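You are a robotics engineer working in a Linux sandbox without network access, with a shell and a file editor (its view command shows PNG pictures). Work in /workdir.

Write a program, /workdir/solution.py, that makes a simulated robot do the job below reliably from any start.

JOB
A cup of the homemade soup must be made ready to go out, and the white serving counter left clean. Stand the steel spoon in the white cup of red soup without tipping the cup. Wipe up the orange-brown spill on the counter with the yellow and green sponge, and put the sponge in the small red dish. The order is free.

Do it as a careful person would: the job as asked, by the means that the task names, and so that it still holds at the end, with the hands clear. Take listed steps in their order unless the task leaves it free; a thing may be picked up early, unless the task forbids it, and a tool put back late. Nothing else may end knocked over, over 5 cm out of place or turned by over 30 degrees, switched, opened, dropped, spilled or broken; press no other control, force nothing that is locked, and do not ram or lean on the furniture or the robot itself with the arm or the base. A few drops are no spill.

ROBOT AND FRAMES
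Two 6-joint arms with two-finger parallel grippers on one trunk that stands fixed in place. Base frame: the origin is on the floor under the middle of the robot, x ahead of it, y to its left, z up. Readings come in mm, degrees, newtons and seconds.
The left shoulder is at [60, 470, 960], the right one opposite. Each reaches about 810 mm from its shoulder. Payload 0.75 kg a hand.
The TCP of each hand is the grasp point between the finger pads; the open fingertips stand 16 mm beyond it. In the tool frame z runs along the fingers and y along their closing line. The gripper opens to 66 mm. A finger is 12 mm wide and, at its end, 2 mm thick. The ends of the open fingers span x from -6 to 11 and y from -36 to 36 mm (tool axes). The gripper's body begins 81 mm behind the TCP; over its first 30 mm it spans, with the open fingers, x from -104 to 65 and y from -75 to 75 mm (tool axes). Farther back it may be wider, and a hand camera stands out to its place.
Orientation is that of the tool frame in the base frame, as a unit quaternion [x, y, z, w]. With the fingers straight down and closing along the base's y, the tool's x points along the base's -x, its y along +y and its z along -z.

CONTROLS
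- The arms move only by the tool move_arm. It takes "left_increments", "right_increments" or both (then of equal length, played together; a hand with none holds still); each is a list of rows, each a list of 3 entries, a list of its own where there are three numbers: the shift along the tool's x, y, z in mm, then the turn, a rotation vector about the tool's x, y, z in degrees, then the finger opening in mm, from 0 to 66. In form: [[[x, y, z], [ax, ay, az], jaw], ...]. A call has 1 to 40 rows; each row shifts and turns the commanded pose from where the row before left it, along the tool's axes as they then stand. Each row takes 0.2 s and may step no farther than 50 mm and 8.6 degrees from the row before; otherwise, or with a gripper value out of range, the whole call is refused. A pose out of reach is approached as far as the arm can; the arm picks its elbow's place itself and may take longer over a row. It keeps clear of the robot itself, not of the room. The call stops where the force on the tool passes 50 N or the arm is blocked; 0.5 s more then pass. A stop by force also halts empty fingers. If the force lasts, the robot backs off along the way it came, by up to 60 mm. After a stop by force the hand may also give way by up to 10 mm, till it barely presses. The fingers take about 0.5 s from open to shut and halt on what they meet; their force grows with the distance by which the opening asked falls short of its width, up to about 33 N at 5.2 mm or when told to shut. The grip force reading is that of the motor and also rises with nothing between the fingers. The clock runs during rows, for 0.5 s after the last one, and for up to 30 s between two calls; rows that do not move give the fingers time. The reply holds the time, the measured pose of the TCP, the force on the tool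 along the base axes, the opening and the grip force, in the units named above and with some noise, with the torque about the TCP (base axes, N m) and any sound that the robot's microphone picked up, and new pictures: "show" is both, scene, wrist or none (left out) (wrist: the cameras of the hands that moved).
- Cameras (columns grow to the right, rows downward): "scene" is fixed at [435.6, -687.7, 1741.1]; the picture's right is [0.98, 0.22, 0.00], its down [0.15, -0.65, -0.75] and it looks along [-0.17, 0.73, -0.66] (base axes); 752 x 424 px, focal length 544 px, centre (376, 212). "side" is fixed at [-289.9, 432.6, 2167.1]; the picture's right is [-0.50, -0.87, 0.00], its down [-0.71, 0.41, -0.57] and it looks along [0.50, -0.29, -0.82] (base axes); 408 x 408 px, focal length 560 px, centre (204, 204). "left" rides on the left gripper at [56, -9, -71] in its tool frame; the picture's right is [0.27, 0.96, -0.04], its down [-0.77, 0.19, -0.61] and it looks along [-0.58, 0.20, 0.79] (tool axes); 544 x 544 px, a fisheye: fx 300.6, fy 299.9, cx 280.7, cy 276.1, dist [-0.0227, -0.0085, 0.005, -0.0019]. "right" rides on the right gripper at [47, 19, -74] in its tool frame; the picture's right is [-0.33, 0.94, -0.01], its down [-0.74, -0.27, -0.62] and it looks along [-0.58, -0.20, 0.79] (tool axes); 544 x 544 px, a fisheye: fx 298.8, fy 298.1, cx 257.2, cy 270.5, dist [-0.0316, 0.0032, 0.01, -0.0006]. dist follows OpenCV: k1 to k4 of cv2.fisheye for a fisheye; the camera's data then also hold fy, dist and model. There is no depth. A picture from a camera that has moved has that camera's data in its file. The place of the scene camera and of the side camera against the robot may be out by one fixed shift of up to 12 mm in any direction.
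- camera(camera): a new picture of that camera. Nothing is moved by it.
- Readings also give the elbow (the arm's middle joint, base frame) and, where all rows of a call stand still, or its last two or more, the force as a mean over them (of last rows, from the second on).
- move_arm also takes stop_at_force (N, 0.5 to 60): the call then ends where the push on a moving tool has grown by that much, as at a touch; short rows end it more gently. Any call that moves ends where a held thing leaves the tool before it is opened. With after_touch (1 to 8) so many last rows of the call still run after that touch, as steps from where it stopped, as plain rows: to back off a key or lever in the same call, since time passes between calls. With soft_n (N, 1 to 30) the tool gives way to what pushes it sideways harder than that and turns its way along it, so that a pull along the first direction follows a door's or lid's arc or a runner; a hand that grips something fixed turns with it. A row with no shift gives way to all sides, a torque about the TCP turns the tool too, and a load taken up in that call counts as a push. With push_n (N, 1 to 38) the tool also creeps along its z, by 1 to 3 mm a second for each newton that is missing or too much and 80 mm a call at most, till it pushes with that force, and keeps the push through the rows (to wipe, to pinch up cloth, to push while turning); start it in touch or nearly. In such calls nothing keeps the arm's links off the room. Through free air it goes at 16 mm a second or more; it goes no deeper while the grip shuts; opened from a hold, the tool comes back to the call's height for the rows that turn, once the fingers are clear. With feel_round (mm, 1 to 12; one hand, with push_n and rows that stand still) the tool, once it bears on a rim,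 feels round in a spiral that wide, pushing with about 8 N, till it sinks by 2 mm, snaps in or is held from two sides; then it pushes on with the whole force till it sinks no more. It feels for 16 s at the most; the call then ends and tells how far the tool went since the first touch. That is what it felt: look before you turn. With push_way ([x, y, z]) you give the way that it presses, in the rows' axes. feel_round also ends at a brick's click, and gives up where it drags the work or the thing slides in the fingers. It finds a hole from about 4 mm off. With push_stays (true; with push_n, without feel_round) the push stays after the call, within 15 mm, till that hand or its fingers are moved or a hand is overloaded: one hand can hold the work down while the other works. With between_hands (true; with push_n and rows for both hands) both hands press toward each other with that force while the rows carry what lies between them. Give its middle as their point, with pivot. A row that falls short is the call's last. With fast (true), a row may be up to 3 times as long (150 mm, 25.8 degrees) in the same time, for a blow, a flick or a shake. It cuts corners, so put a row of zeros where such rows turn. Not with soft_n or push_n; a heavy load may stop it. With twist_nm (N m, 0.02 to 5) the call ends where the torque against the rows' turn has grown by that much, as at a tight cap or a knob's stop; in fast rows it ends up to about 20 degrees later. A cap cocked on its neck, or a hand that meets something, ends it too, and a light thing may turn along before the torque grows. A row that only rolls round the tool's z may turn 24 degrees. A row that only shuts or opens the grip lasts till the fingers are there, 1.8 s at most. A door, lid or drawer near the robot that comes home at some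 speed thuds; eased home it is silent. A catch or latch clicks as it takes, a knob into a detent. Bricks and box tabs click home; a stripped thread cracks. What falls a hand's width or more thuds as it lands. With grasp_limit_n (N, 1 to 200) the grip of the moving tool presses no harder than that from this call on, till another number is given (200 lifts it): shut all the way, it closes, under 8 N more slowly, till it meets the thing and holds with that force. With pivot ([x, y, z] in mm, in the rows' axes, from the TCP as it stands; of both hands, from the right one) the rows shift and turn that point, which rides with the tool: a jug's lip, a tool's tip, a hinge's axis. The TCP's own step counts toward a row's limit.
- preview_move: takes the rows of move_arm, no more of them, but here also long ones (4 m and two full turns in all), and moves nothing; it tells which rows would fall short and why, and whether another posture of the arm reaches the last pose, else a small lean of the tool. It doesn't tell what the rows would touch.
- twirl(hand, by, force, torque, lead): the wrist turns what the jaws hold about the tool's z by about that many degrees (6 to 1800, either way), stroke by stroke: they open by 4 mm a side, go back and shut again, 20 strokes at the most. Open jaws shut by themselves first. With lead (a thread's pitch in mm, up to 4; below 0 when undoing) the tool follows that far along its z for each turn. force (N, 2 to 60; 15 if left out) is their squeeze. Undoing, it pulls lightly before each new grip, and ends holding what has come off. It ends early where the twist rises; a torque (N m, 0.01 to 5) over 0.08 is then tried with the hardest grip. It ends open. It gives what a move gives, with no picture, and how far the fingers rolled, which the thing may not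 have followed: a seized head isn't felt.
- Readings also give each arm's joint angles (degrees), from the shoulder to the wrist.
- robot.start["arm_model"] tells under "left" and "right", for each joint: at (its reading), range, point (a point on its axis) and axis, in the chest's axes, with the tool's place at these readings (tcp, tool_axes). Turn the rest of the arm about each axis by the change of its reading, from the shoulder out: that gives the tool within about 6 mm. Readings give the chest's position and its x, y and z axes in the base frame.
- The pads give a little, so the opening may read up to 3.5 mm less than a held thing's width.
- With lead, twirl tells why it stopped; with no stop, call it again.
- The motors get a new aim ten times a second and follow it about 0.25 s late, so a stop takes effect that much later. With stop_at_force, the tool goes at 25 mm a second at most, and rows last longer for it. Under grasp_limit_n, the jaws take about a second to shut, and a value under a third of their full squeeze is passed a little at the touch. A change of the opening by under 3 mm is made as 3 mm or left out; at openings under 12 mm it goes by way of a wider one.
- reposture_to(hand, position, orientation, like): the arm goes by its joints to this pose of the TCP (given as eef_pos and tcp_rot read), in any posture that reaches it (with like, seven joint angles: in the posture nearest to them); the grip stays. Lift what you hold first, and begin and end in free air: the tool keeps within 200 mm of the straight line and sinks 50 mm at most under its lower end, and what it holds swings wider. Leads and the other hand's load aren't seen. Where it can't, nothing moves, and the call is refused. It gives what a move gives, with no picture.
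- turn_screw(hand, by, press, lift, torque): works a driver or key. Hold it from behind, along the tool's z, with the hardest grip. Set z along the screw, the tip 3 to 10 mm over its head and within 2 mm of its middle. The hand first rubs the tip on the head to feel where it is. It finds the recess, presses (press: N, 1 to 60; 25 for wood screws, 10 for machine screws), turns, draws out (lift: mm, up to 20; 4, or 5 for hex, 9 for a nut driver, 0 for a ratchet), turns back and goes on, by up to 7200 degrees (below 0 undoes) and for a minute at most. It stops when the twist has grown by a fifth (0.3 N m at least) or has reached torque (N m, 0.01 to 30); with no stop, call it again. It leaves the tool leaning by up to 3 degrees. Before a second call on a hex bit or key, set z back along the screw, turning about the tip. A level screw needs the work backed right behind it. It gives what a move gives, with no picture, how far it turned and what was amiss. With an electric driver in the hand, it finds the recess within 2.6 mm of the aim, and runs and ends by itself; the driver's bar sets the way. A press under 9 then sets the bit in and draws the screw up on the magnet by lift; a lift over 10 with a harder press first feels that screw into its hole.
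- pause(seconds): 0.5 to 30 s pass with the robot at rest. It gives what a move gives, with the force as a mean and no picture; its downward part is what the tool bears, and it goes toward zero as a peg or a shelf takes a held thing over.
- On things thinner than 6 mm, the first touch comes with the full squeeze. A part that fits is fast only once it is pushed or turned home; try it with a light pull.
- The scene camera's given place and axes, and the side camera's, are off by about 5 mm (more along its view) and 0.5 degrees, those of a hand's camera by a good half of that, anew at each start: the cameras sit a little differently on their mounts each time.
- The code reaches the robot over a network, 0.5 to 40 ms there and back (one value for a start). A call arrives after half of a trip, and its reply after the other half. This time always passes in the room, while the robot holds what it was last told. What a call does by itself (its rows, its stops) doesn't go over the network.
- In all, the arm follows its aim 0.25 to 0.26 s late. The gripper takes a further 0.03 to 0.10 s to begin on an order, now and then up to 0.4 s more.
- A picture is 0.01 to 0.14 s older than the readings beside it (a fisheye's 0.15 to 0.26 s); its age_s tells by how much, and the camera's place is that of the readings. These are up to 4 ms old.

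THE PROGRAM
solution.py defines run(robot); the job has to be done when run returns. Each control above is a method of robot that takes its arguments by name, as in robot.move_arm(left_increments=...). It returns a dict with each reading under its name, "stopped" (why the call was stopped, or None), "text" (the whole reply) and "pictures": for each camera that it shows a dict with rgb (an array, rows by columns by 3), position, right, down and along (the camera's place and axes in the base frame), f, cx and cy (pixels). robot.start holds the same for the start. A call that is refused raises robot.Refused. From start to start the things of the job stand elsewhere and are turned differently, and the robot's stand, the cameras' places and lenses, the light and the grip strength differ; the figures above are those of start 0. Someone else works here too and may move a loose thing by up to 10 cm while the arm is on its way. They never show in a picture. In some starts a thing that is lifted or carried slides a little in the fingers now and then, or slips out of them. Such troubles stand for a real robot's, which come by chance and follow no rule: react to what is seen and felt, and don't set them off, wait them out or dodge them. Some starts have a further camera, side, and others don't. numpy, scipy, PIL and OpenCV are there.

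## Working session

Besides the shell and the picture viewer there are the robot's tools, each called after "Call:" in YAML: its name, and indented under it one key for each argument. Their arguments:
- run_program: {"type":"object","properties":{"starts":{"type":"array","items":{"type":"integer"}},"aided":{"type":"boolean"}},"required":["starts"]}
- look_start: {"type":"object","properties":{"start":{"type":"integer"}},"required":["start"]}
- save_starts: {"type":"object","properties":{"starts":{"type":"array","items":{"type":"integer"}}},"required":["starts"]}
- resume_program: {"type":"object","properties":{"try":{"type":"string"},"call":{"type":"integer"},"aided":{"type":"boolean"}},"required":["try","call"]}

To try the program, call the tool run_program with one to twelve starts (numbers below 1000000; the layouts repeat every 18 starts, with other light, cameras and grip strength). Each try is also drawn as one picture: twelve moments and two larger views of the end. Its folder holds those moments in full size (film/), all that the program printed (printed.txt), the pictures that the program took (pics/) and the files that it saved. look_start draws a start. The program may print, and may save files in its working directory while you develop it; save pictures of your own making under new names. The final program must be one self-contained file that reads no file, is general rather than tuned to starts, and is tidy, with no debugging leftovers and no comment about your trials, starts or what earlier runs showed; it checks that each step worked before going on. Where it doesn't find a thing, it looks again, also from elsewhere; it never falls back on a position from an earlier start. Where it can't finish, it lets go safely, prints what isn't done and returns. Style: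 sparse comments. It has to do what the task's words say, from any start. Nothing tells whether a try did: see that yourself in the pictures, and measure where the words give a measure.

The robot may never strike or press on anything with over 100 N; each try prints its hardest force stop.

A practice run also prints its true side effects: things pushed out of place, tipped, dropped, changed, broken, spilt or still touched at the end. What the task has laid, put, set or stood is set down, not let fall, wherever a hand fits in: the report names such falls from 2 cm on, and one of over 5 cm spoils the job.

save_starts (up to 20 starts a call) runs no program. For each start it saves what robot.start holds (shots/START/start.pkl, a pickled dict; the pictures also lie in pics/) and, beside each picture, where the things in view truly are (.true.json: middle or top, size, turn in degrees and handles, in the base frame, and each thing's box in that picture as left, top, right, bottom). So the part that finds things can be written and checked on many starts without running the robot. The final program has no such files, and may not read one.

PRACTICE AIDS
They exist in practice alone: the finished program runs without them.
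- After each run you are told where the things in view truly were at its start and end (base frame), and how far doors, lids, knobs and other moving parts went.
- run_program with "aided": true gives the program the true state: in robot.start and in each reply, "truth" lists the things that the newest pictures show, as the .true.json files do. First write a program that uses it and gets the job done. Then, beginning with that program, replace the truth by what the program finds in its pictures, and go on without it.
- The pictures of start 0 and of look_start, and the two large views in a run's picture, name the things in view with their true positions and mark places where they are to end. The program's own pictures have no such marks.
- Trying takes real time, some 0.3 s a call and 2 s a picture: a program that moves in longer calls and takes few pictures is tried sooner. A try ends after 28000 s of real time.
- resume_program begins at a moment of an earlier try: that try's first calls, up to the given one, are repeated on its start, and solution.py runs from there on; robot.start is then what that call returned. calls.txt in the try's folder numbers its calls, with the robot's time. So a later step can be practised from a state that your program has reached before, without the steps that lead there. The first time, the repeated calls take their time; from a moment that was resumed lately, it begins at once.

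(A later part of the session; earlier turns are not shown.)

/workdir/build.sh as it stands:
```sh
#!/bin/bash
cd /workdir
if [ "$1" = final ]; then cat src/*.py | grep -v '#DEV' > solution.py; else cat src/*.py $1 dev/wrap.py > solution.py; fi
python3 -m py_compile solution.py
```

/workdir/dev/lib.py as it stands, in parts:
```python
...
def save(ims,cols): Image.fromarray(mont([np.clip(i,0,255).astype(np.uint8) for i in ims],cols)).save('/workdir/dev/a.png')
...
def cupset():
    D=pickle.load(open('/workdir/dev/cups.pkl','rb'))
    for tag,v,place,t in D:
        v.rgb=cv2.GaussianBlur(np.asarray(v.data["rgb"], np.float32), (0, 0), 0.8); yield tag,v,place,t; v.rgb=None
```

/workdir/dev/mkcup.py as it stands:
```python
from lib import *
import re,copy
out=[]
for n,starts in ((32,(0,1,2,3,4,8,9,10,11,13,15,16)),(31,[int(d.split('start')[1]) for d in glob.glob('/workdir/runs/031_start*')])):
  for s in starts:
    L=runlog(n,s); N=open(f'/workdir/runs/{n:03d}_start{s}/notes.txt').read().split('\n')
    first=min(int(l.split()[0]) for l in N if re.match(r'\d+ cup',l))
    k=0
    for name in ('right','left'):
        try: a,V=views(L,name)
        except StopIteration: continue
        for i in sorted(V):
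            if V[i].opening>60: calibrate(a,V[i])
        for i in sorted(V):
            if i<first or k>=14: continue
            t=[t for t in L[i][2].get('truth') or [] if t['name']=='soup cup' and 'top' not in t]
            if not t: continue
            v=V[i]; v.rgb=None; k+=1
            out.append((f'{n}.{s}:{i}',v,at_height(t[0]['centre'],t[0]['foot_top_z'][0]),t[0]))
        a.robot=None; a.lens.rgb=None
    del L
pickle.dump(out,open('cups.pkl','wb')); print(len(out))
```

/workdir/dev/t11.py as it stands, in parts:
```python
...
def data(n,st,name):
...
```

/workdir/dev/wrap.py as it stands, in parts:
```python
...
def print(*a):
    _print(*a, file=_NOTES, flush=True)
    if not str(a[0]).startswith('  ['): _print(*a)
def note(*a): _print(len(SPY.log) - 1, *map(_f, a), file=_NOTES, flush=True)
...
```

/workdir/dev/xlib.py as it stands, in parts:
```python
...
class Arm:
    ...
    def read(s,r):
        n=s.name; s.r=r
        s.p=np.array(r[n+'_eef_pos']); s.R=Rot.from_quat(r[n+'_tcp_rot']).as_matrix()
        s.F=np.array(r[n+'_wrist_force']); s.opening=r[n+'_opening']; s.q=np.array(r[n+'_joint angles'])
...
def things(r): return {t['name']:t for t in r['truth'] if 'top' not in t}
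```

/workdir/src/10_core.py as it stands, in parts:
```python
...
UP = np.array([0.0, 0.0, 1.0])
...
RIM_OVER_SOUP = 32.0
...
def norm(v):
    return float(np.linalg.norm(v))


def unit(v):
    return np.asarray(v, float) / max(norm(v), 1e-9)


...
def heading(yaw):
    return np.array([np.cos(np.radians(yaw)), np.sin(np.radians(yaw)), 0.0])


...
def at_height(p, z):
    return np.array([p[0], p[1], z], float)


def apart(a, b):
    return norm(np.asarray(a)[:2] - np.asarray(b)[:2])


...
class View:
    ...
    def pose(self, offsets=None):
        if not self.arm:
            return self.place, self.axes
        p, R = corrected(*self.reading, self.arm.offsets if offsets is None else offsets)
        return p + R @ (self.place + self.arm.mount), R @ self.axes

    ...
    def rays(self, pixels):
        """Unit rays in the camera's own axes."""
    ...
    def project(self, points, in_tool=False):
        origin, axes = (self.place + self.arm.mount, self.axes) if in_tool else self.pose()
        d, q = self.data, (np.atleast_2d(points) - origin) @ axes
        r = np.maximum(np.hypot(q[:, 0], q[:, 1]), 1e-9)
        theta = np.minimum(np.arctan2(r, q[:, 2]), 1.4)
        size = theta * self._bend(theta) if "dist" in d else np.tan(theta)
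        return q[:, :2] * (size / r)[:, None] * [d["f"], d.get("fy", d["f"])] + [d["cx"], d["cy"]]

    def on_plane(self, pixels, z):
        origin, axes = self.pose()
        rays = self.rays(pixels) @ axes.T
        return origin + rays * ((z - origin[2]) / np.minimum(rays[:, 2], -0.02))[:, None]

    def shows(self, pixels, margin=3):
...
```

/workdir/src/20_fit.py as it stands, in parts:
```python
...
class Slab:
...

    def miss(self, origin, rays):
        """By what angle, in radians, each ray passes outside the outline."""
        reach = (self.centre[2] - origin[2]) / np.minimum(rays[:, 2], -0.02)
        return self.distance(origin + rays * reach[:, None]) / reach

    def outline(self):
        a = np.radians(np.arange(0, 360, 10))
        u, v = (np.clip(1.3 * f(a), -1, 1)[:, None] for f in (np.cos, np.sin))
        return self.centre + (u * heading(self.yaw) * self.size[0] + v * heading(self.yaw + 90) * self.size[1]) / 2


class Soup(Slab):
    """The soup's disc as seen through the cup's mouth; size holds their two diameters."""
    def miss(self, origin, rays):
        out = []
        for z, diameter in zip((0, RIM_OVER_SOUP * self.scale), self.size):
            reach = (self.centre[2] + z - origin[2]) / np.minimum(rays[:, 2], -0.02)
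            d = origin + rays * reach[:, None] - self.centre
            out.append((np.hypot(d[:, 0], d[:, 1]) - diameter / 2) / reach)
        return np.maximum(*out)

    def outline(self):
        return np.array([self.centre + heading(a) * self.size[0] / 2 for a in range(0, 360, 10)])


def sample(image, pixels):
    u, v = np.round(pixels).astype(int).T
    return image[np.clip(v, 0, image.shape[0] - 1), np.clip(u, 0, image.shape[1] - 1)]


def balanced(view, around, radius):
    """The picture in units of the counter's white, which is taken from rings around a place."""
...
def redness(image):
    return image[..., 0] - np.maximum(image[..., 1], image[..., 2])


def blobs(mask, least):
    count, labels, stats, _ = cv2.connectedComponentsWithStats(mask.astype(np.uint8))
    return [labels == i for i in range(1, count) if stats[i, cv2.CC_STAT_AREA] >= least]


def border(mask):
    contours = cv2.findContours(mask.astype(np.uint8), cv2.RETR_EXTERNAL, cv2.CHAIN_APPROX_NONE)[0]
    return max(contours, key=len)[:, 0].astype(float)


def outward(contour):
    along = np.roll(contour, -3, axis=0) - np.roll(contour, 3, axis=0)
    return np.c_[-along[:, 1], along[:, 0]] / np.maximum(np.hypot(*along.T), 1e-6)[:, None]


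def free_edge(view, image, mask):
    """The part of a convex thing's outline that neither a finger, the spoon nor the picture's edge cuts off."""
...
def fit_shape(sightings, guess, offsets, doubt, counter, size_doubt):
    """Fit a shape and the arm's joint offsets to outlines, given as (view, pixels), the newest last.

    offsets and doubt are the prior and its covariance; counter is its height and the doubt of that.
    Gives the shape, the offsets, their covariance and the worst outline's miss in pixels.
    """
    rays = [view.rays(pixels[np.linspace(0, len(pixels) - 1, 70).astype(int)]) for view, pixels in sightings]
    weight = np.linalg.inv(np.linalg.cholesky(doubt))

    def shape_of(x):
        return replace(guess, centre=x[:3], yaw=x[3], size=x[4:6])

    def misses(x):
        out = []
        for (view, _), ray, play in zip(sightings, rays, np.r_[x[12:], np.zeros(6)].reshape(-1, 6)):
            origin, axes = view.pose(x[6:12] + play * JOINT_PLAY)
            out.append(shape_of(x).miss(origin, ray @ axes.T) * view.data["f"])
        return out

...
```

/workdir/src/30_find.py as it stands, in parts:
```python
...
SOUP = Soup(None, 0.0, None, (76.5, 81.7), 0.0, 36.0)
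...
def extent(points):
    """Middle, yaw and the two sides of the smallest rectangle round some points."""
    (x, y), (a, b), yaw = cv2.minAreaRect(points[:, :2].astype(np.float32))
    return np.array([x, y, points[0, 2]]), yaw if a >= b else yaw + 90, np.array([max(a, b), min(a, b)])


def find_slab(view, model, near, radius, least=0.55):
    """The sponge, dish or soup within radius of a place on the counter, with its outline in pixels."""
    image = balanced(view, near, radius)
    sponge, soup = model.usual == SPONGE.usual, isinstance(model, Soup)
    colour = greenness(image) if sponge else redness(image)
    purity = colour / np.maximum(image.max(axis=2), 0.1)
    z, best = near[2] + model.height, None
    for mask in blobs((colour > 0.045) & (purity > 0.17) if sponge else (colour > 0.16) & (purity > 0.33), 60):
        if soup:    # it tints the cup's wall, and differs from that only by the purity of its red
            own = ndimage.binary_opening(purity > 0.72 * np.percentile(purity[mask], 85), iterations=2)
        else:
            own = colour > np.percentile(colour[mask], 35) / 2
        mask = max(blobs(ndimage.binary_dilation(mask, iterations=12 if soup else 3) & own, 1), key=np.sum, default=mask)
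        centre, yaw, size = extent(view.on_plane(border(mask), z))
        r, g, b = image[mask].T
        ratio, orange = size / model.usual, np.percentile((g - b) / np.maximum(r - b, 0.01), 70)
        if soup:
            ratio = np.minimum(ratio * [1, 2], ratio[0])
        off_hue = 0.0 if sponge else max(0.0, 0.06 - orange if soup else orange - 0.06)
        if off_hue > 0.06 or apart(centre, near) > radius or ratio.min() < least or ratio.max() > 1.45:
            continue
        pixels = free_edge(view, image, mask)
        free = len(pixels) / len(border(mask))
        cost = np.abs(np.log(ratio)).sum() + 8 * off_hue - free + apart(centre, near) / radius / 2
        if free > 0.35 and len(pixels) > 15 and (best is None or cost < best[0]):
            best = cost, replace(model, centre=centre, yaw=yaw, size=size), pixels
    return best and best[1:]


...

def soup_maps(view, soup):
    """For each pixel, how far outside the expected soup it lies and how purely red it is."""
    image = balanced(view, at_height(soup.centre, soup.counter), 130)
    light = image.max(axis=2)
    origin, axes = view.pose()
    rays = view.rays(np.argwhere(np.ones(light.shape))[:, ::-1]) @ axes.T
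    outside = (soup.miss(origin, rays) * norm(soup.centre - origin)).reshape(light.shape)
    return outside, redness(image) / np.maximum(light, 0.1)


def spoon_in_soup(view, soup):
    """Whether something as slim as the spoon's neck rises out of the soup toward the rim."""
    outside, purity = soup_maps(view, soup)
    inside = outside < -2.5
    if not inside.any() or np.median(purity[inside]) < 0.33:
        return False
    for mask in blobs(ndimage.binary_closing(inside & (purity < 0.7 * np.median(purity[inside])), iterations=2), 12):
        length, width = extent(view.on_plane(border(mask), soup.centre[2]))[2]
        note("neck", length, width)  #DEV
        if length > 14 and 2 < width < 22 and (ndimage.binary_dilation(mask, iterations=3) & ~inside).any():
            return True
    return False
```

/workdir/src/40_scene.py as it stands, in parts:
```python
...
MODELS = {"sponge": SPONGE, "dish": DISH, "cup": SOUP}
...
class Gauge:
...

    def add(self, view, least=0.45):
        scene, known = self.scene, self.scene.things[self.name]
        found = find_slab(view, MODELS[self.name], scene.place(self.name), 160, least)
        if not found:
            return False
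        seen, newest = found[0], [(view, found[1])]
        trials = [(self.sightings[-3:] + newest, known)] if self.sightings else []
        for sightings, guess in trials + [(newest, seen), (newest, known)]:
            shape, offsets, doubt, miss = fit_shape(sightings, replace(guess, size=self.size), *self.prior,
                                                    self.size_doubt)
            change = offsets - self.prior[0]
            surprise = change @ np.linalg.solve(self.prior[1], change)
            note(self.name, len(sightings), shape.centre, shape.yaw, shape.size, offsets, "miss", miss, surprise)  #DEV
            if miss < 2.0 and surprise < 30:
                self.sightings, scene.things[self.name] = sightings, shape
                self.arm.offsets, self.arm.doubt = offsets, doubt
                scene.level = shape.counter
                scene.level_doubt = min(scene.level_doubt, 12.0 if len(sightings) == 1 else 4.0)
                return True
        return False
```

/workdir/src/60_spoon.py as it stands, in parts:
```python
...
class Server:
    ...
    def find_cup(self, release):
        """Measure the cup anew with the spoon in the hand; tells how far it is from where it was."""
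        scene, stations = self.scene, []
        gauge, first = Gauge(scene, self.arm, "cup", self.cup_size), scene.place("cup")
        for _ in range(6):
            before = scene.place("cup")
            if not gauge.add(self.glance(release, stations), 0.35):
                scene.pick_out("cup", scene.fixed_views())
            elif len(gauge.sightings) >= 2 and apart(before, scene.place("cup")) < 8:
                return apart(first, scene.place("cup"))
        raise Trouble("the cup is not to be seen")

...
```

View /workdir/dev/a.png

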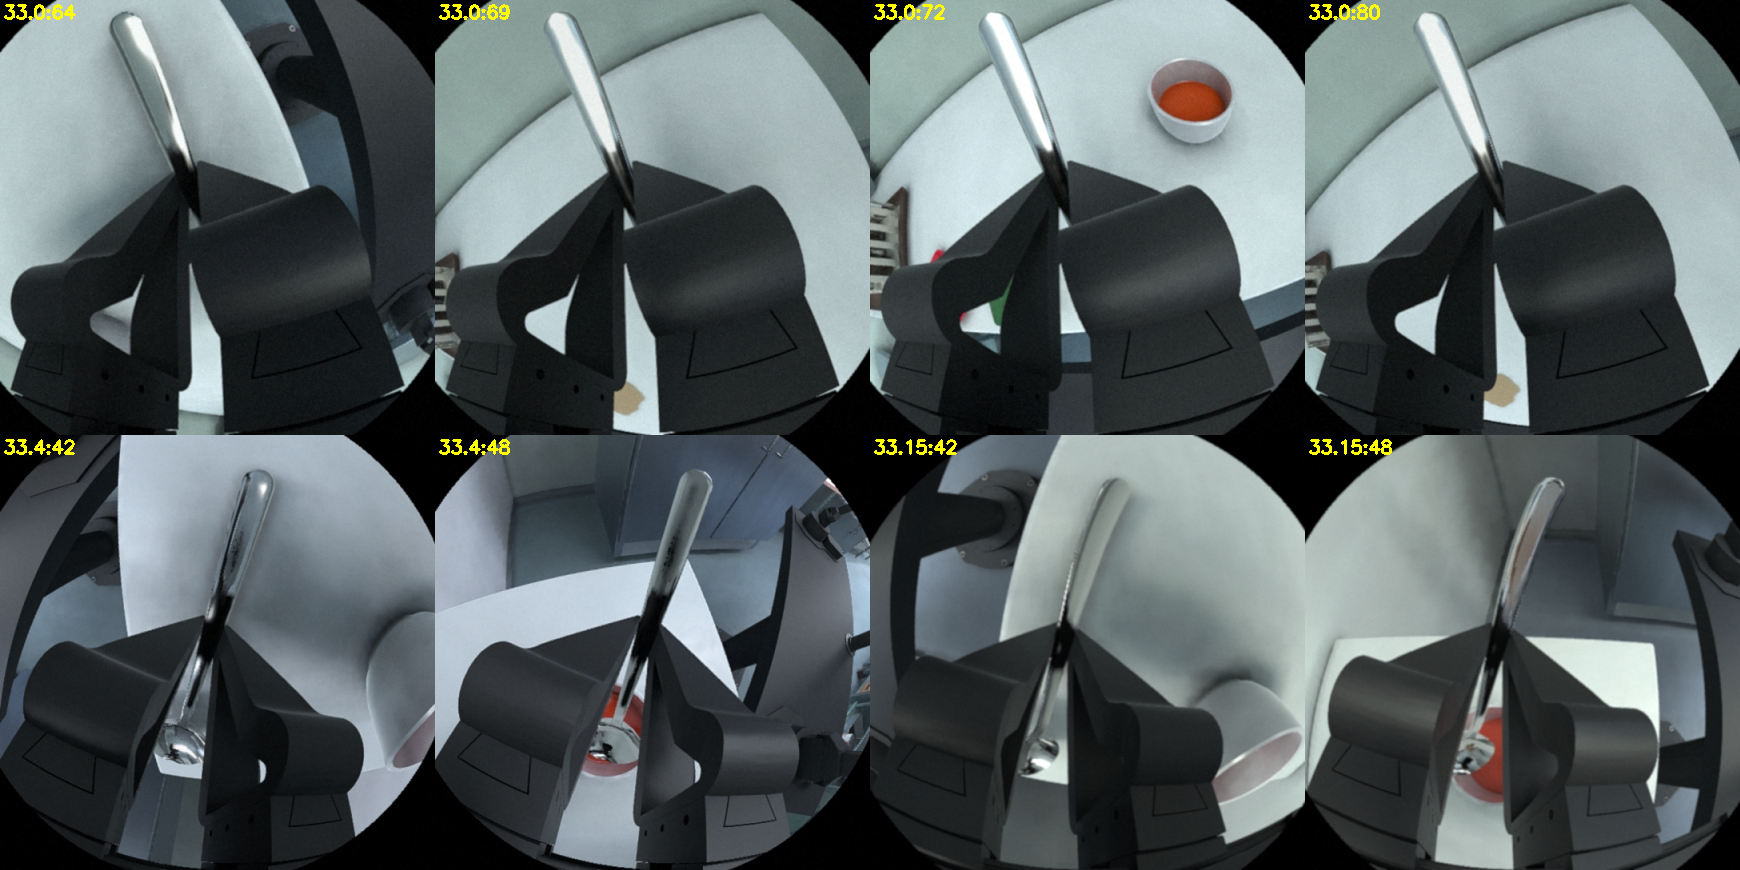

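```bash
cd /workdir && python3 - <<'E'
p='src/30_find.py'; s=open(p).read()
a=s.index("        if soup:    # it tints"); b=s.index("        centre, yaw, size = extent(view.on_plane(border(mask), z))")
s=s[:a]+'''        r, g, b = image[mask].T
        if soup:
            mask = soup_or_mouth(mask, purity)
        else:
            mask = grown(mask, colour > np.percentile(colour[mask], 35) / 2, 3)
'''+s[b:]
s=s.replace("""        r, g, b = image[mask].T
        ratio, orange""","        ratio, orange")
s=s.replace('''def find_slab(''','''def grown(seed, allowed, by):
    return max(blobs(ndimage.binary_dilation(seed, iterations=by) & allowed, 30), key=np.sum, default=seed)


def soup_or_mouth(seed, purity):
    """The cup's mouth where the soup tints the wall right up to the rim, else the soup alone."""
    mouth, soup = (grown(seed, ndimage.binary_opening(purity > least, iterations=2), 60)
                   for least in (0.1, 0.72 * np.percentile(purity[seed], 85)))
    edge = border(mouth)
    return mouth if np.percentile(sample(purity, edge - 4 * outward(edge)), 15) > 0.17 else soup


def find_slab(''')
open(p,'w').write(s)
p='src/20_fit.py'; s=open(p).read()
s=s.replace('''    def miss(self, origin, rays):
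        out = []
        for z, diameter''','''    def misses(self, origin, rays):
        """By what angles each ray passes outside the visible soup and outside the mouth."""
        out = []
        for z, diameter''')
s=s.replace('''        return np.maximum(*out)
''','''        return np.maximum(*out), out[1]

    def miss(self, origin, rays):
        return min(self.misses(origin, rays), key=lambda angles: np.abs(angles).mean())
''')
open(p,'w').write(s)
p='src/30_find.py'; s=open(p).read()
s=s.replace("outside = (soup.miss(origin, rays) *","outside = (soup.misses(origin, rays)[0] *")
open(p,'w').write(s)
E
cd dev && sed -i 's/for n,starts in ((32,/for n,starts in ((33,(0,2,4,15)),(32,/' mkcup.py && python3 mkcup.py && cat > t31.py <<'E'
from lib import *
ims=[];R=[]
for k,(tag,v,place,t) in enumerate(cupset()):
    px=v.project(place+UP*50)[0]
    if not v.shows(px,10)[0]: continue
    f=find_slab(v,SOUP,place,160,0.45)
    el=np.degrees(np.arcsin(unit(v.pose()[0]-place-UP*36)[2]))
    if not f:
        if v.opening>60 and el>40: print(tag,'none',round(el),end='; ')
        continue
    sh,o,d,miss=fit_shape([(v,f[1])],replace(f[0],size=np.array(SOUP.usual)),np.zeros(6),v.arm.doubt,(place[2],4),0.04)
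    org,ax=v.pose(o); m=[np.abs(x).mean() for x in sh.misses(org,v.rays(f[1])@ax.T)]
    R.append((el,miss,np.argmin(m),*(sh.size/t['size'][0]*92),sh.counter-place[2]))
    if miss>1.0:
        im=np.array(v.data['rgb']).copy()
        for u in f[1]: im[int(round(u[1])),int(round(u[0]))]=(0,255,0)
        u,w=np.clip(px.astype(int),110,434); im=im[w-110:w+110,u-110:u+110].copy()
        cv2.putText(im,tag+' %.1f %d'%(miss,np.argmin(m)),(3,12),0,.45,(255,255,0),1); ims.append(im)
R=np.array(R); np.set_printoptions(precision=2)
for m in (R[:,2]==0,R[:,2]==1): print(m.sum(),'miss',np.percentile(R[m,1],[10,50,90,100]),'el',np.percentile(R[m,0],[0,5,50,95,100]),np.median(R[m,3:],axis=0))
save(ims[:32],8)
E
python3 t31.py
```

```text
381
33.2:47 none 81; 226 miss [ 0.45  0.54  0.75 13.56] el [31.66 43.63 54.4  74.35 88.05] [77.05 82.    0.48]
82 miss [ 0.38  1.25  2.69 14.26] el [25.3  43.67 56.66 85.81 86.59] [76.69 81.93  0.42]
```

View /workdir/dev/a.png

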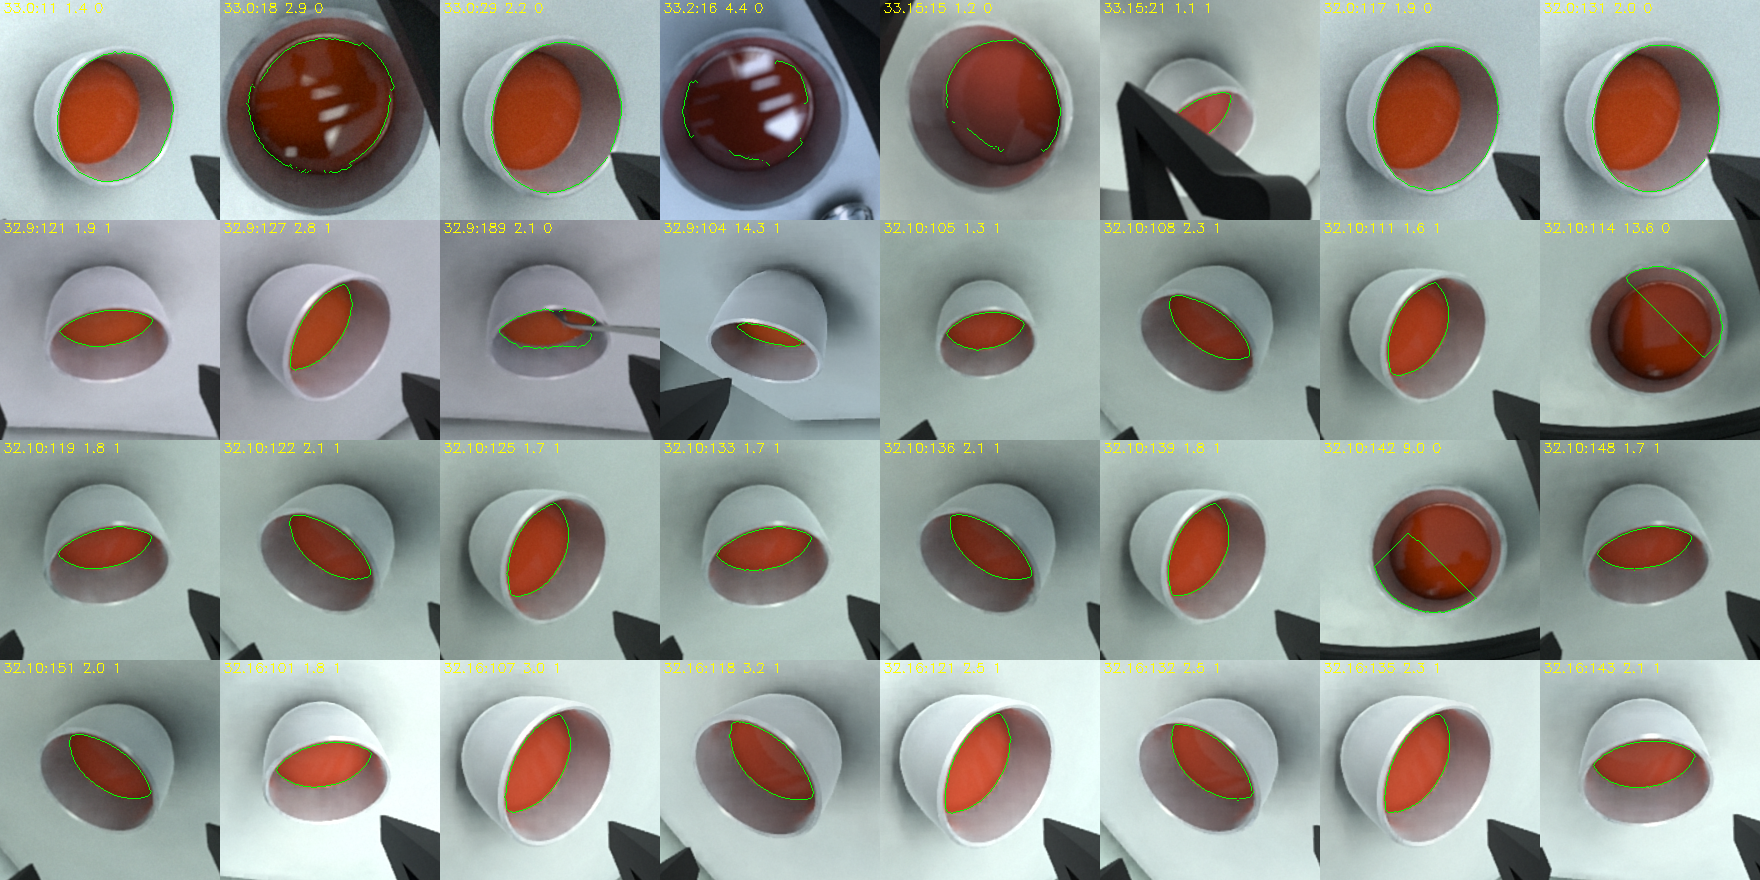

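```bash
cd /workdir && python3 - <<'E'
p='src/30_find.py'; s=open(p).read()
a=s.index("def grown("); b=s.index("def find_slab(")
s=s[:a]+s[b:]
a=s.index("        r, g, b = image[mask].T\n        if soup:"); b=s.index("        centre, yaw, size = extent(view.on_plane(border(mask), z))")
s=s[:a]+'''        if soup:    # it tints the cup's wall, and differs from that only by the purity of its red
            own = ndimage.binary_opening(purity > 0.72 * np.percentile(purity[mask], 85), iterations=2)
        else:
            own = colour > np.percentile(colour[mask], 35) / 2
        own &= ndimage.binary_dilation(mask, iterations=12 if soup else 3)
        mask = max(blobs(own, 1), key=np.sum, default=mask)
        r, g, b = image[mask].T
'''+s[b:]
a=s.index("def soup_maps("); b=s.index("def spoon_in_soup(")
s=s[:a]+'''def soup_maps(view, soup):
    """The balanced picture, how far outside the expected soup each pixel lies, and how purely red it is."""
    image = balanced(view, at_height(soup.centre, soup.counter), 130)
    origin, axes = view.pose()
    rays = view.rays(np.argwhere(np.ones(image.shape[:2]))[:, ::-1]) @ axes.T
    outside = (soup.miss(origin, rays) * norm(soup.centre - origin)).reshape(image.shape[:2])
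    return image, outside, redness(image) / np.maximum(image.max(axis=2), 0.1)


def find_mouth(view, soup):
    """The outline of the cup's mouth from above, where the soup is dark but tints the wall up to the rim."""
    if unit(view.pose()[0] - soup.centre)[2] < 0.9:
        return None
    image, outside, purity = soup_maps(view, soup)
    masks = blobs(ndimage.binary_opening((purity > 0.09) & (outside < 70), iterations=3), 1500)
    if not masks:
        return None
    pixels = free_edge(view, 1.6 * image, max(masks, key=np.sum))
    return pixels if len(pixels) > 120 else None


'''+s[b:]
s=s.replace("    outside, purity = soup_maps","    _, outside, purity = soup_maps")
open(p,'w').write(s)
p='src/60_spoon.py'; s=open(p).read()
s=s.replace("        outside, purity = soup_maps","        _, outside, purity = soup_maps")
s=s.replace("            elif len(gauge.sightings) >= 2 and apart(before, scene.place(\"cup\")) < 8:","            elif apart(before, scene.place(\"cup\")) < 8 and (len(gauge.sightings) > 1 or len(stations) == 1):")
open(p,'w').write(s)
p='src/20_fit.py'; s=open(p).read()
a=s.index("    def misses(self, origin, rays):"); b=s.index("    def outline(self):\n        return np.array([self.centre + heading(a)")
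s=s[:a]+'''    def miss_disc(self, origin, rays, z, diameter):
        reach = (self.centre[2] + z - origin[2]) / np.minimum(rays[:, 2], -0.02)
        d = origin + rays * reach[:, None] - self.centre
        return (np.hypot(d[:, 0], d[:, 1]) - diameter / 2) / reach

    def miss_mouth(self, origin, rays):
        return self.miss_disc(origin, rays, RIM_OVER_SOUP * self.scale, self.size[1])

    def miss(self, origin, rays):
        return np.maximum(self.miss_disc(origin, rays, 0, self.size[0]), self.miss_mouth(origin, rays))

'''+s[b:]
s=s.replace("given as (view, pixels), the newest last","given as (view, pixels, miss method), the newest last")
s=s.replace("for view, pixels in sightings]","for view, pixels, _ in sightings]")
s=s.replace("for (view, _), ray, play in","for (view, _, miss), ray, play in").replace("out.append(shape_of(x).miss(origin, ray","out.append(miss(shape_of(x), origin, ray")
open(p,'w').write(s)
p='src/40_scene.py'; s=open(p).read()
a=s.index("    def add(self, view, least=0.45):")
s=s[:a]+'''    def add(self, view, least=0.45):
        scene, model, known = self.scene, MODELS[self.name], self.scene.things[self.name]
        found, fresh = find_slab(view, model, scene.place(self.name), 160, least), []
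        if found:
            fresh = [([(view, found[1], type(model).miss)], guess) for guess in (found[0], known)]
        mouth = find_mouth(view, known) if model is SOUP else None
        if mouth is not None:
            fresh.append(([(view, mouth, Soup.miss_mouth)], known))
        joined = [(self.sightings[-3:] + newest, guess) for newest, guess in fresh if self.sightings and guess is known]
        return self.adopt(joined) or self.adopt(fresh)

    def adopt(self, trials):
        """Take over the best of some fits, if it is good and agrees with what is known of the arm."""
        scene, fits = self.scene, []
        for sightings, guess in trials:
            shape, offsets, doubt, miss = fit_shape(sightings, replace(guess, size=self.size), *self.prior,
                                                    self.size_doubt)
            change = offsets - self.prior[0]
            surprise = change @ np.linalg.solve(self.prior[1], change)
            note(self.name, len(sightings), sightings[-1][2].__name__[5:], shape.centre, shape.yaw, shape.size, offsets, "miss", miss, surprise)  #DEV
            if miss < 1.8 and surprise < 30:
                fits.append((miss, sightings, shape, offsets, doubt))
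        if fits:
            _, self.sightings, shape, self.arm.offsets, self.arm.doubt = min(fits, key=lambda fit: fit[0])
            scene.things[self.name], scene.level = shape, shape.counter
            scene.level_doubt = min(self.prior[2][1], 12.0 if len(self.sightings) == 1 else 4.0)
        return bool(fits)
'''
open(p,'w').write(s)
E
cd dev && cat > t31.py <<'E'
from lib import *
ims=[];R=[]
for k,(tag,v,place,t) in enumerate(cupset()):
    px=v.project(place+UP*50)[0]
    el=unit(v.pose()[0]-place-UP*36)[2]
    if not v.shows(px,10)[0] or el<.9 or v.opening<60: continue
    g=replace(SOUP,centre=place+UP*36,size=np.array(SOUP.usual))
    f=find_mouth(v,g)
    if f is None: print(tag,'none',round(el,2),end='; '); continue
    sh,o,d,miss=fit_shape([(v,f,Soup.miss_mouth)],g,np.zeros(6),v.arm.doubt,(place[2],4),0.04)
    R.append((el,miss,*(sh.size/t['size'][0]*92),sh.counter-place[2],len(f)))
    if miss>.6:
        im=np.array(v.data['rgb']).copy()
        for u in f: im[int(round(u[1])),int(round(u[0]))]=(0,255,0)
        u,w=np.clip(px.astype(int),110,434); im=im[w-110:w+110,u-110:u+110].copy()
        cv2.putText(im,tag+' %.1f'%(miss),(3,12),0,.45,(255,255,0),1); ims.append(im)
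R=np.array(R); np.set_printoptions(precision=2); print(len(R)); print(np.percentile(R,[0,10,50,90,100],axis=0).T)
save(ims[:32],8)
E
python3 t31.py
```

```text
59
[[  0.91   0.94   0.98   1.     1.  ]
 [  0.33   0.38   0.47   0.64   0.86]
 [ 73.22  75.18  76.7   78.16  78.88]
 [ 77.52  80.41  81.95  83.47  84.21]
 [ -2.93  -0.46   0.41   1.08   1.24]
 [220.   294.2  356.   417.2  504.  ]]
```

View /workdir/dev/a.png

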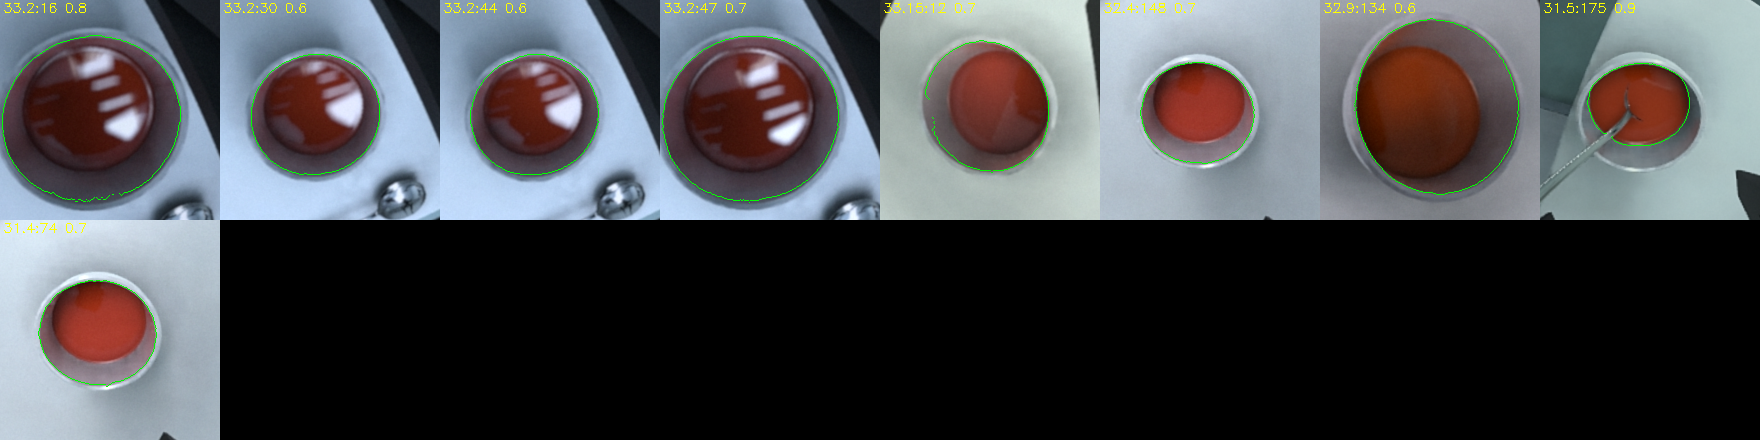

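```bash
cd /workdir && ./build.sh && df -h . | tail -1 && du -sh runs
```

```text
/dev/vda        252G  4.7G   77G   6% /
2.7G	runs
```

Call:
run_program:
  starts: [1,2,3,5,6,7,8,10,12,13,16,17]
  aided: true

```text
start 1: the program ran to its end; ended at 286 s after 204 calls; force stops 0; side effects: none; picture: runs/034_start1/film.png
truly, at the start (base frame, mm): soup spoon middle [305.0, -89.0, 988.0], turned -89.0 degrees; soup cup top [438.0, -44.0, 985.0], turned -125.0 degrees; sponge middle [320.0, 225.0, 996.0]; sponge dish top [328.0, 361.0, 983.0], turned 94.0 degrees; red sponge dish middle [328.0, 361.0, 986.0], turned 94.0 degrees; soup cup middle [438.0, -44.0, 1014.0], turned -125.0 degrees
truly, at the end (base frame, mm): soup spoon middle [478.0, -24.0, 1046.0], turned -155.0 degrees; soup cup top [439.0, -43.0, 985.0], turned -125.0 degrees; sponge middle [319.0, 355.0, 1000.0]; sponge dish top [328.0, 361.0, 983.0], turned 94.0 degrees; red sponge dish middle [328.0, 361.0, 986.0], turned 94.0 degrees; mug middle [423.0, 744.0, 1038.0], turned -29.0 degrees; cup rack middle [456.0, 826.0, 1044.0], turned -89.0 degrees
Trouble: the spoon is not under the hand
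The job is done.

start 2: the program ran to its end; ended at 232 s after 175 calls; force stops 0; side effects: none; picture: runs/034_start2/film.png
truly, at the start (base frame, mm): soup spoon middle [372.0, -99.0, 944.0], turned -84.0 degrees; soup cup top [500.0, -113.0, 941.0], turned -84.0 degrees; sponge middle [386.0, 228.0, 951.0]; sponge dish top [504.0, 324.0, 939.0], turned -27.0 degrees; soup cup middle [500.0, -113.0, 968.0], turned -84.0 degrees; red sponge dish middle [504.0, 324.0, 942.0], turned -27.0 degrees
truly, at the end (base frame, mm): soup spoon middle [545.0, -113.0, 998.0], turned 179.0 degrees; soup cup top [504.0, -112.0, 941.0], turned -84.0 degrees; sponge middle [506.0, 328.0, 955.0]; sponge dish top [509.0, 327.0, 939.0], turned -27.0 degrees; red sponge dish middle [509.0, 327.0, 942.0], turned -27.0 degrees; mug middle [482.0, 721.0, 991.0], turned -29.0 degrees; cup rack middle [513.0, 799.0, 996.0], turned -89.0 degrees; mug middle [563.0, 782.0, 991.0], turned -89.0 degrees
The job is done.

start 3: the program ran to its end; ended at 243 s after 191 calls; force stops 0; side effects: none; picture: runs/034_start3/film.png
truly, at the start (base frame, mm): soup spoon middle [374.0, 129.0, 991.0], turned -90.0 degrees; sponge middle [358.0, 482.0, 998.0]; sponge dish top [501.0, 578.0, 985.0], turned -81.0 degrees; red sponge dish middle [501.0, 578.0, 988.0], turned -81.0 degrees; soup cup middle [464.0, 52.0, 1016.0], turned -90.0 degrees; far fridge door middle [-51.0, -704.0, 1153.0], turned to 0.0 degrees (shut 0.0, open 110.0)
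truly, at the end (base frame, mm): soup spoon middle [465.0, 8.0, 1048.0], turned 91.0 degrees; soup cup top [464.0, 51.0, 987.0], turned -90.0 degrees; sponge middle [499.0, 572.0, 1002.0]; sponge dish top [501.0, 578.0, 985.0], turned -81.0 degrees; red sponge dish middle [501.0, 578.0, 988.0], turned -81.0 degrees; far fridge door middle [-51.0, -704.0, 1153.0], turned to 0.0 degrees (shut 0.0, open 110.0)
truly, parts that move: far fridge door turns from 0 (shut) to 110 (open) degrees: 0 at the start, 0 to 0 on the way, 0 at the end
Trouble: the spoon is not under the hand
The job is done.

start 5: the program ran to its end; ended at 212 s after 170 calls; force stops 0; side effects: none; picture: runs/034_start5/film.png
truly, at the start (base frame, mm): soup spoon middle [357.0, 7.0, 936.0], turned -80.0 degrees; soup cup top [450.0, -120.0, 933.0], turned -102.0 degrees; sponge middle [360.0, 316.0, 943.0]; sponge dish top [375.0, 478.0, 931.0], turned 101.0 degrees; red sponge dish middle [375.0, 478.0, 934.0], turned 101.0 degrees; soup cup middle [450.0, -120.0, 961.0], turned -102.0 degrees; mug middle [447.0, 806.0, 983.0], turned -27.0 degrees
truly, at the end (base frame, mm): soup spoon middle [423.0, -149.0, 991.0], turned 36.0 degrees; soup cup top [455.0, -124.0, 933.0], turned -104.0 degrees; sponge middle [372.0, 477.0, 947.0]; sponge dish top [375.0, 478.0, 931.0], turned 101.0 degrees; red sponge dish middle [375.0, 478.0, 934.0], turned 101.0 degrees; mug middle [447.0, 806.0, 983.0], turned -27.0 degrees; soup cup middle [455.0, -124.0, 961.0], turned -104.0 degrees
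The job is done.

start 6: the program ran to its end; ended at 292 s after 224 calls; force stops 0; side effects: none; picture: runs/034_start6/film.png
truly, at the start (base frame, mm): soup spoon middle [407.0, -62.0, 939.0], turned 86.0 degrees; sponge middle [437.0, 232.0, 946.0]; sponge dish top [421.0, 379.0, 934.0], turned 173.0 degrees; red sponge dish middle [421.0, 379.0, 937.0], turned 173.0 degrees; soup cup middle [563.0, -89.0, 963.0], turned -131.0 degrees
truly, at the end (base frame, mm): soup spoon middle [643.0, -87.0, 995.0], turned 145.0 degrees; soup cup top [605.0, -68.0, 936.0], turned -123.0 degrees; sponge middle [424.0, 377.0, 950.0]; sponge dish top [421.0, 379.0, 934.0], turned 173.0 degrees; red sponge dish middle [421.0, 379.0, 937.0], turned 173.0 degrees; mug middle [495.0, 693.0, 986.0], turned -33.0 degrees; cup rack middle [531.0, 768.0, 992.0], turned -93.0 degrees; mug middle [579.0, 748.0, 986.0], turned -93.0 degrees; mug middle [502.0, 847.0, 986.0], turned 27.0 degrees
Trouble: the spoon has slipped out
The job is done.

start 7: the program ran to its end; ended at 233 s after 178 calls; force stops 0; side effects: none; picture: runs/034_start7/film.png
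truly, at the start (base frame, mm): soup spoon middle [392.0, -134.0, 928.0], turned -74.0 degrees; soup cup top [495.0, -12.0, 925.0], turned -89.0 degrees; sponge middle [357.0, 208.0, 935.0]; sponge dish top [345.0, 329.0, 923.0], turned -92.0 degrees; soup cup middle [495.0, -12.0, 952.0], turned -89.0 degrees; red sponge dish middle [345.0, 329.0, 926.0], turned -92.0 degrees
truly, at the end (base frame, mm): soup spoon middle [530.0, 8.0, 983.0], turned -149.0 degrees; soup cup top [495.0, -12.0, 925.0], turned -90.0 degrees; sponge middle [346.0, 326.0, 939.0]; sponge dish top [345.0, 329.0, 923.0], turned -92.0 degrees; red sponge dish middle [345.0, 329.0, 926.0], turned -92.0 degrees; mug middle [413.0, 718.0, 975.0], turned -28.0 degrees; cup rack middle [443.0, 796.0, 981.0], turned -88.0 degrees; mug middle [493.0, 780.0, 975.0], turned -88.0 degrees; mug middle [407.0, 872.0, 975.0], turned 32.0 degrees; brown serving tray middle [432.0, 835.0, 930.0], turned -88.0 degrees
The job is done.

start 8: the program ran to its end; ended at 332 s after 246 calls; force stops 0; side effects: none; picture: runs/034_start8/film.png
truly, at the start (base frame, mm): soup spoon middle [255.0, -198.0, 975.0], turned -91.0 degrees; soup cup top [460.0, -6.0, 972.0], turned -99.0 degrees; sponge middle [297.0, 200.0, 982.0]; sponge dish top [330.0, 446.0, 970.0], turned -80.0 degrees; red sponge dish middle [330.0, 446.0, 973.0], turned -80.0 degrees; soup cup middle [460.0, -6.0, 1000.0], turned -99.0 degrees
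truly, at the end (base frame, mm): soup spoon middle [501.0, 5.0, 1032.0], turned -163.0 degrees; soup cup top [460.0, -6.0, 972.0], turned -99.0 degrees; sponge middle [320.0, 440.0, 986.0]; sponge dish top [330.0, 446.0, 970.0], turned -80.0 degrees; red sponge dish middle [330.0, 446.0, 973.0], turned -80.0 degrees; mug middle [447.0, 709.0, 1024.0], turned -33.0 degrees; cup rack middle [486.0, 788.0, 1030.0], turned -93.0 degrees; mug middle [536.0, 766.0, 1024.0], turned -93.0 degrees
Trouble: the spoon has slipped out
Trouble: the hand does not get to its place
The job is done.

start 10: the program ran to its end; ended at 232 s after 178 calls; force stops 0; side effects: spoon was dropped, not set down; picture: runs/034_start10/film.png
truly, at the start (base frame, mm): soup spoon middle [329.0, -134.0, 938.0], turned 95.0 degrees; sponge middle [350.0, 233.0, 945.0]; sponge dish top [409.0, 362.0, 933.0], turned 153.0 degrees; red sponge dish middle [409.0, 362.0, 936.0], turned 153.0 degrees; soup cup middle [496.0, 32.0, 962.0], turned -73.0 degrees
truly, at the end (base frame, mm): soup spoon middle [530.0, 59.0, 993.0], turned -140.0 degrees; soup cup top [497.0, 34.0, 935.0], turned -73.0 degrees; sponge middle [405.0, 359.0, 949.0]; sponge dish top [409.0, 365.0, 933.0], turned 154.0 degrees; red sponge dish middle [409.0, 365.0, 936.0], turned 154.0 degrees; mug middle [482.0, 704.0, 985.0], turned -32.0 degrees; cup rack middle [517.0, 779.0, 990.0], turned -92.0 degrees; mug middle [565.0, 760.0, 985.0], turned -92.0 degrees
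Trouble: a pose is out of reach
Trouble: a pose is out of reach
Trouble: a pose is out of reach
Trouble: a pose is out of reach
Trouble: a pose is out of reach
Trouble: a pose is out of reach
Trouble: a pose is out of reach
Trouble: a pose is out of reach
Trouble: a pose is out of reach
Trouble: a pose is out of reach
Trouble: a pose is out of reach
Not done: the spoon does not stand in the cup

start 12: the program ran to its end; ended at 259 s after 187 calls; force stops 0; side effects: none; picture: runs/034_start12/film.png
truly, at the start (base frame, mm): soup spoon middle [455.0, -117.0, 984.0], turned -77.0 degrees; soup cup top [569.0, -188.0, 980.0], turned -128.0 degrees; sponge middle [425.0, 260.0, 991.0]; sponge dish top [551.0, 281.0, 978.0], turned 101.0 degrees; red sponge dish middle [551.0, 281.0, 981.0], turned 101.0 degrees; soup cup middle [569.0, -188.0, 1009.0], turned -128.0 degrees
truly, at the end (base frame, mm): soup spoon middle [612.0, -191.0, 1041.0], turned 177.0 degrees; soup cup top [569.0, -188.0, 980.0], turned -128.0 degrees; sponge middle [544.0, 277.0, 995.0]; sponge dish top [551.0, 281.0, 978.0], turned 101.0 degrees; red sponge dish middle [551.0, 281.0, 981.0], turned 101.0 degrees; mug middle [561.0, 757.0, 1033.0], turned 14.0 degrees; soup cup middle [569.0, -188.0, 1009.0], turned -128.0 degrees
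The job is done.

start 13: the program ran to its end; ended at 283 s after 182 calls; force stops 0; side effects: none; picture: runs/034_start13/film.png
truly, at the start (base frame, mm): soup spoon middle [392.0, -75.0, 972.0], turned -95.0 degrees; sponge middle [393.0, 236.0, 979.0]; sponge dish top [436.0, 431.0, 967.0], turned 177.0 degrees; red sponge dish middle [436.0, 431.0, 970.0], turned 177.0 degrees; soup cup middle [562.0, -87.0, 997.0], turned -85.0 degrees
truly, at the end (base frame, mm): soup spoon middle [599.0, -78.0, 1029.0], turned -163.0 degrees; soup cup top [558.0, -89.0, 969.0], turned -84.0 degrees; sponge middle [439.0, 430.0, 983.0]; sponge dish top [436.0, 431.0, 967.0], turned 177.0 degrees; red sponge dish middle [436.0, 431.0, 970.0], turned 177.0 degrees; mug middle [447.0, 762.0, 1021.0], turned -40.0 degrees
The job is done.

start 16: the program ran to its end; ended at 224 s after 180 calls; force stops 0; side effects: none; picture: runs/034_start16/film.png
truly, at the start (base frame, mm): soup spoon middle [398.0, -213.0, 975.0], turned 162.0 degrees; soup cup top [577.0, -71.0, 972.0], turned 35.0 degrees; sponge middle [330.0, 189.0, 982.0]; sponge dish top [352.0, 396.0, 970.0], turned -144.0 degrees; red sponge dish middle [352.0, 396.0, 973.0], turned -144.0 degrees; soup cup middle [577.0, -71.0, 1000.0], turned 35.0 degrees
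truly, at the end (base frame, mm): soup spoon middle [615.0, -86.0, 1032.0], turned 161.0 degrees; soup cup top [575.0, -71.0, 972.0], turned 34.0 degrees; sponge middle [348.0, 388.0, 986.0]; sponge dish top [352.0, 396.0, 970.0], turned -144.0 degrees; red sponge dish middle [352.0, 396.0, 973.0], turned -144.0 degrees; mug middle [431.0, 732.0, 1024.0], turned -27.0 degrees; cup rack middle [461.0, 815.0, 1030.0], turned -87.0 degrees; mug middle [513.0, 799.0, 1024.0], turned -87.0 degrees
The job is done.

start 17: the program ran to its end; ended at 237 s after 176 calls; force stops 0; side effects: none; picture: runs/034_start17/film.png
truly, at the start (base frame, mm): soup spoon middle [357.0, -101.0, 943.0], turned 105.0 degrees; soup cup top [529.0, -84.0, 940.0], turned 58.0 degrees; sponge middle [352.0, 250.0, 950.0]; sponge dish top [373.0, 430.0, 938.0], turned 17.0 degrees; red sponge dish middle [373.0, 430.0, 941.0], turned 17.0 degrees; mug middle [434.0, 742.0, 990.0], turned -27.0 degrees
truly, at the end (base frame, mm): soup spoon middle [532.0, -43.0, 997.0], turned -95.0 degrees; soup cup top [529.0, -84.0, 940.0], turned 58.0 degrees; sponge middle [375.0, 432.0, 954.0]; sponge dish top [373.0, 430.0, 938.0], turned 17.0 degrees; red sponge dish middle [373.0, 430.0, 941.0], turned 17.0 degrees; mug middle [434.0, 742.0, 990.0], turned -27.0 degrees; cup rack middle [462.0, 820.0, 996.0], turned -87.0 degrees; mug middle [512.0, 806.0, 990.0], turned -87.0 degrees
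The job is done.
```

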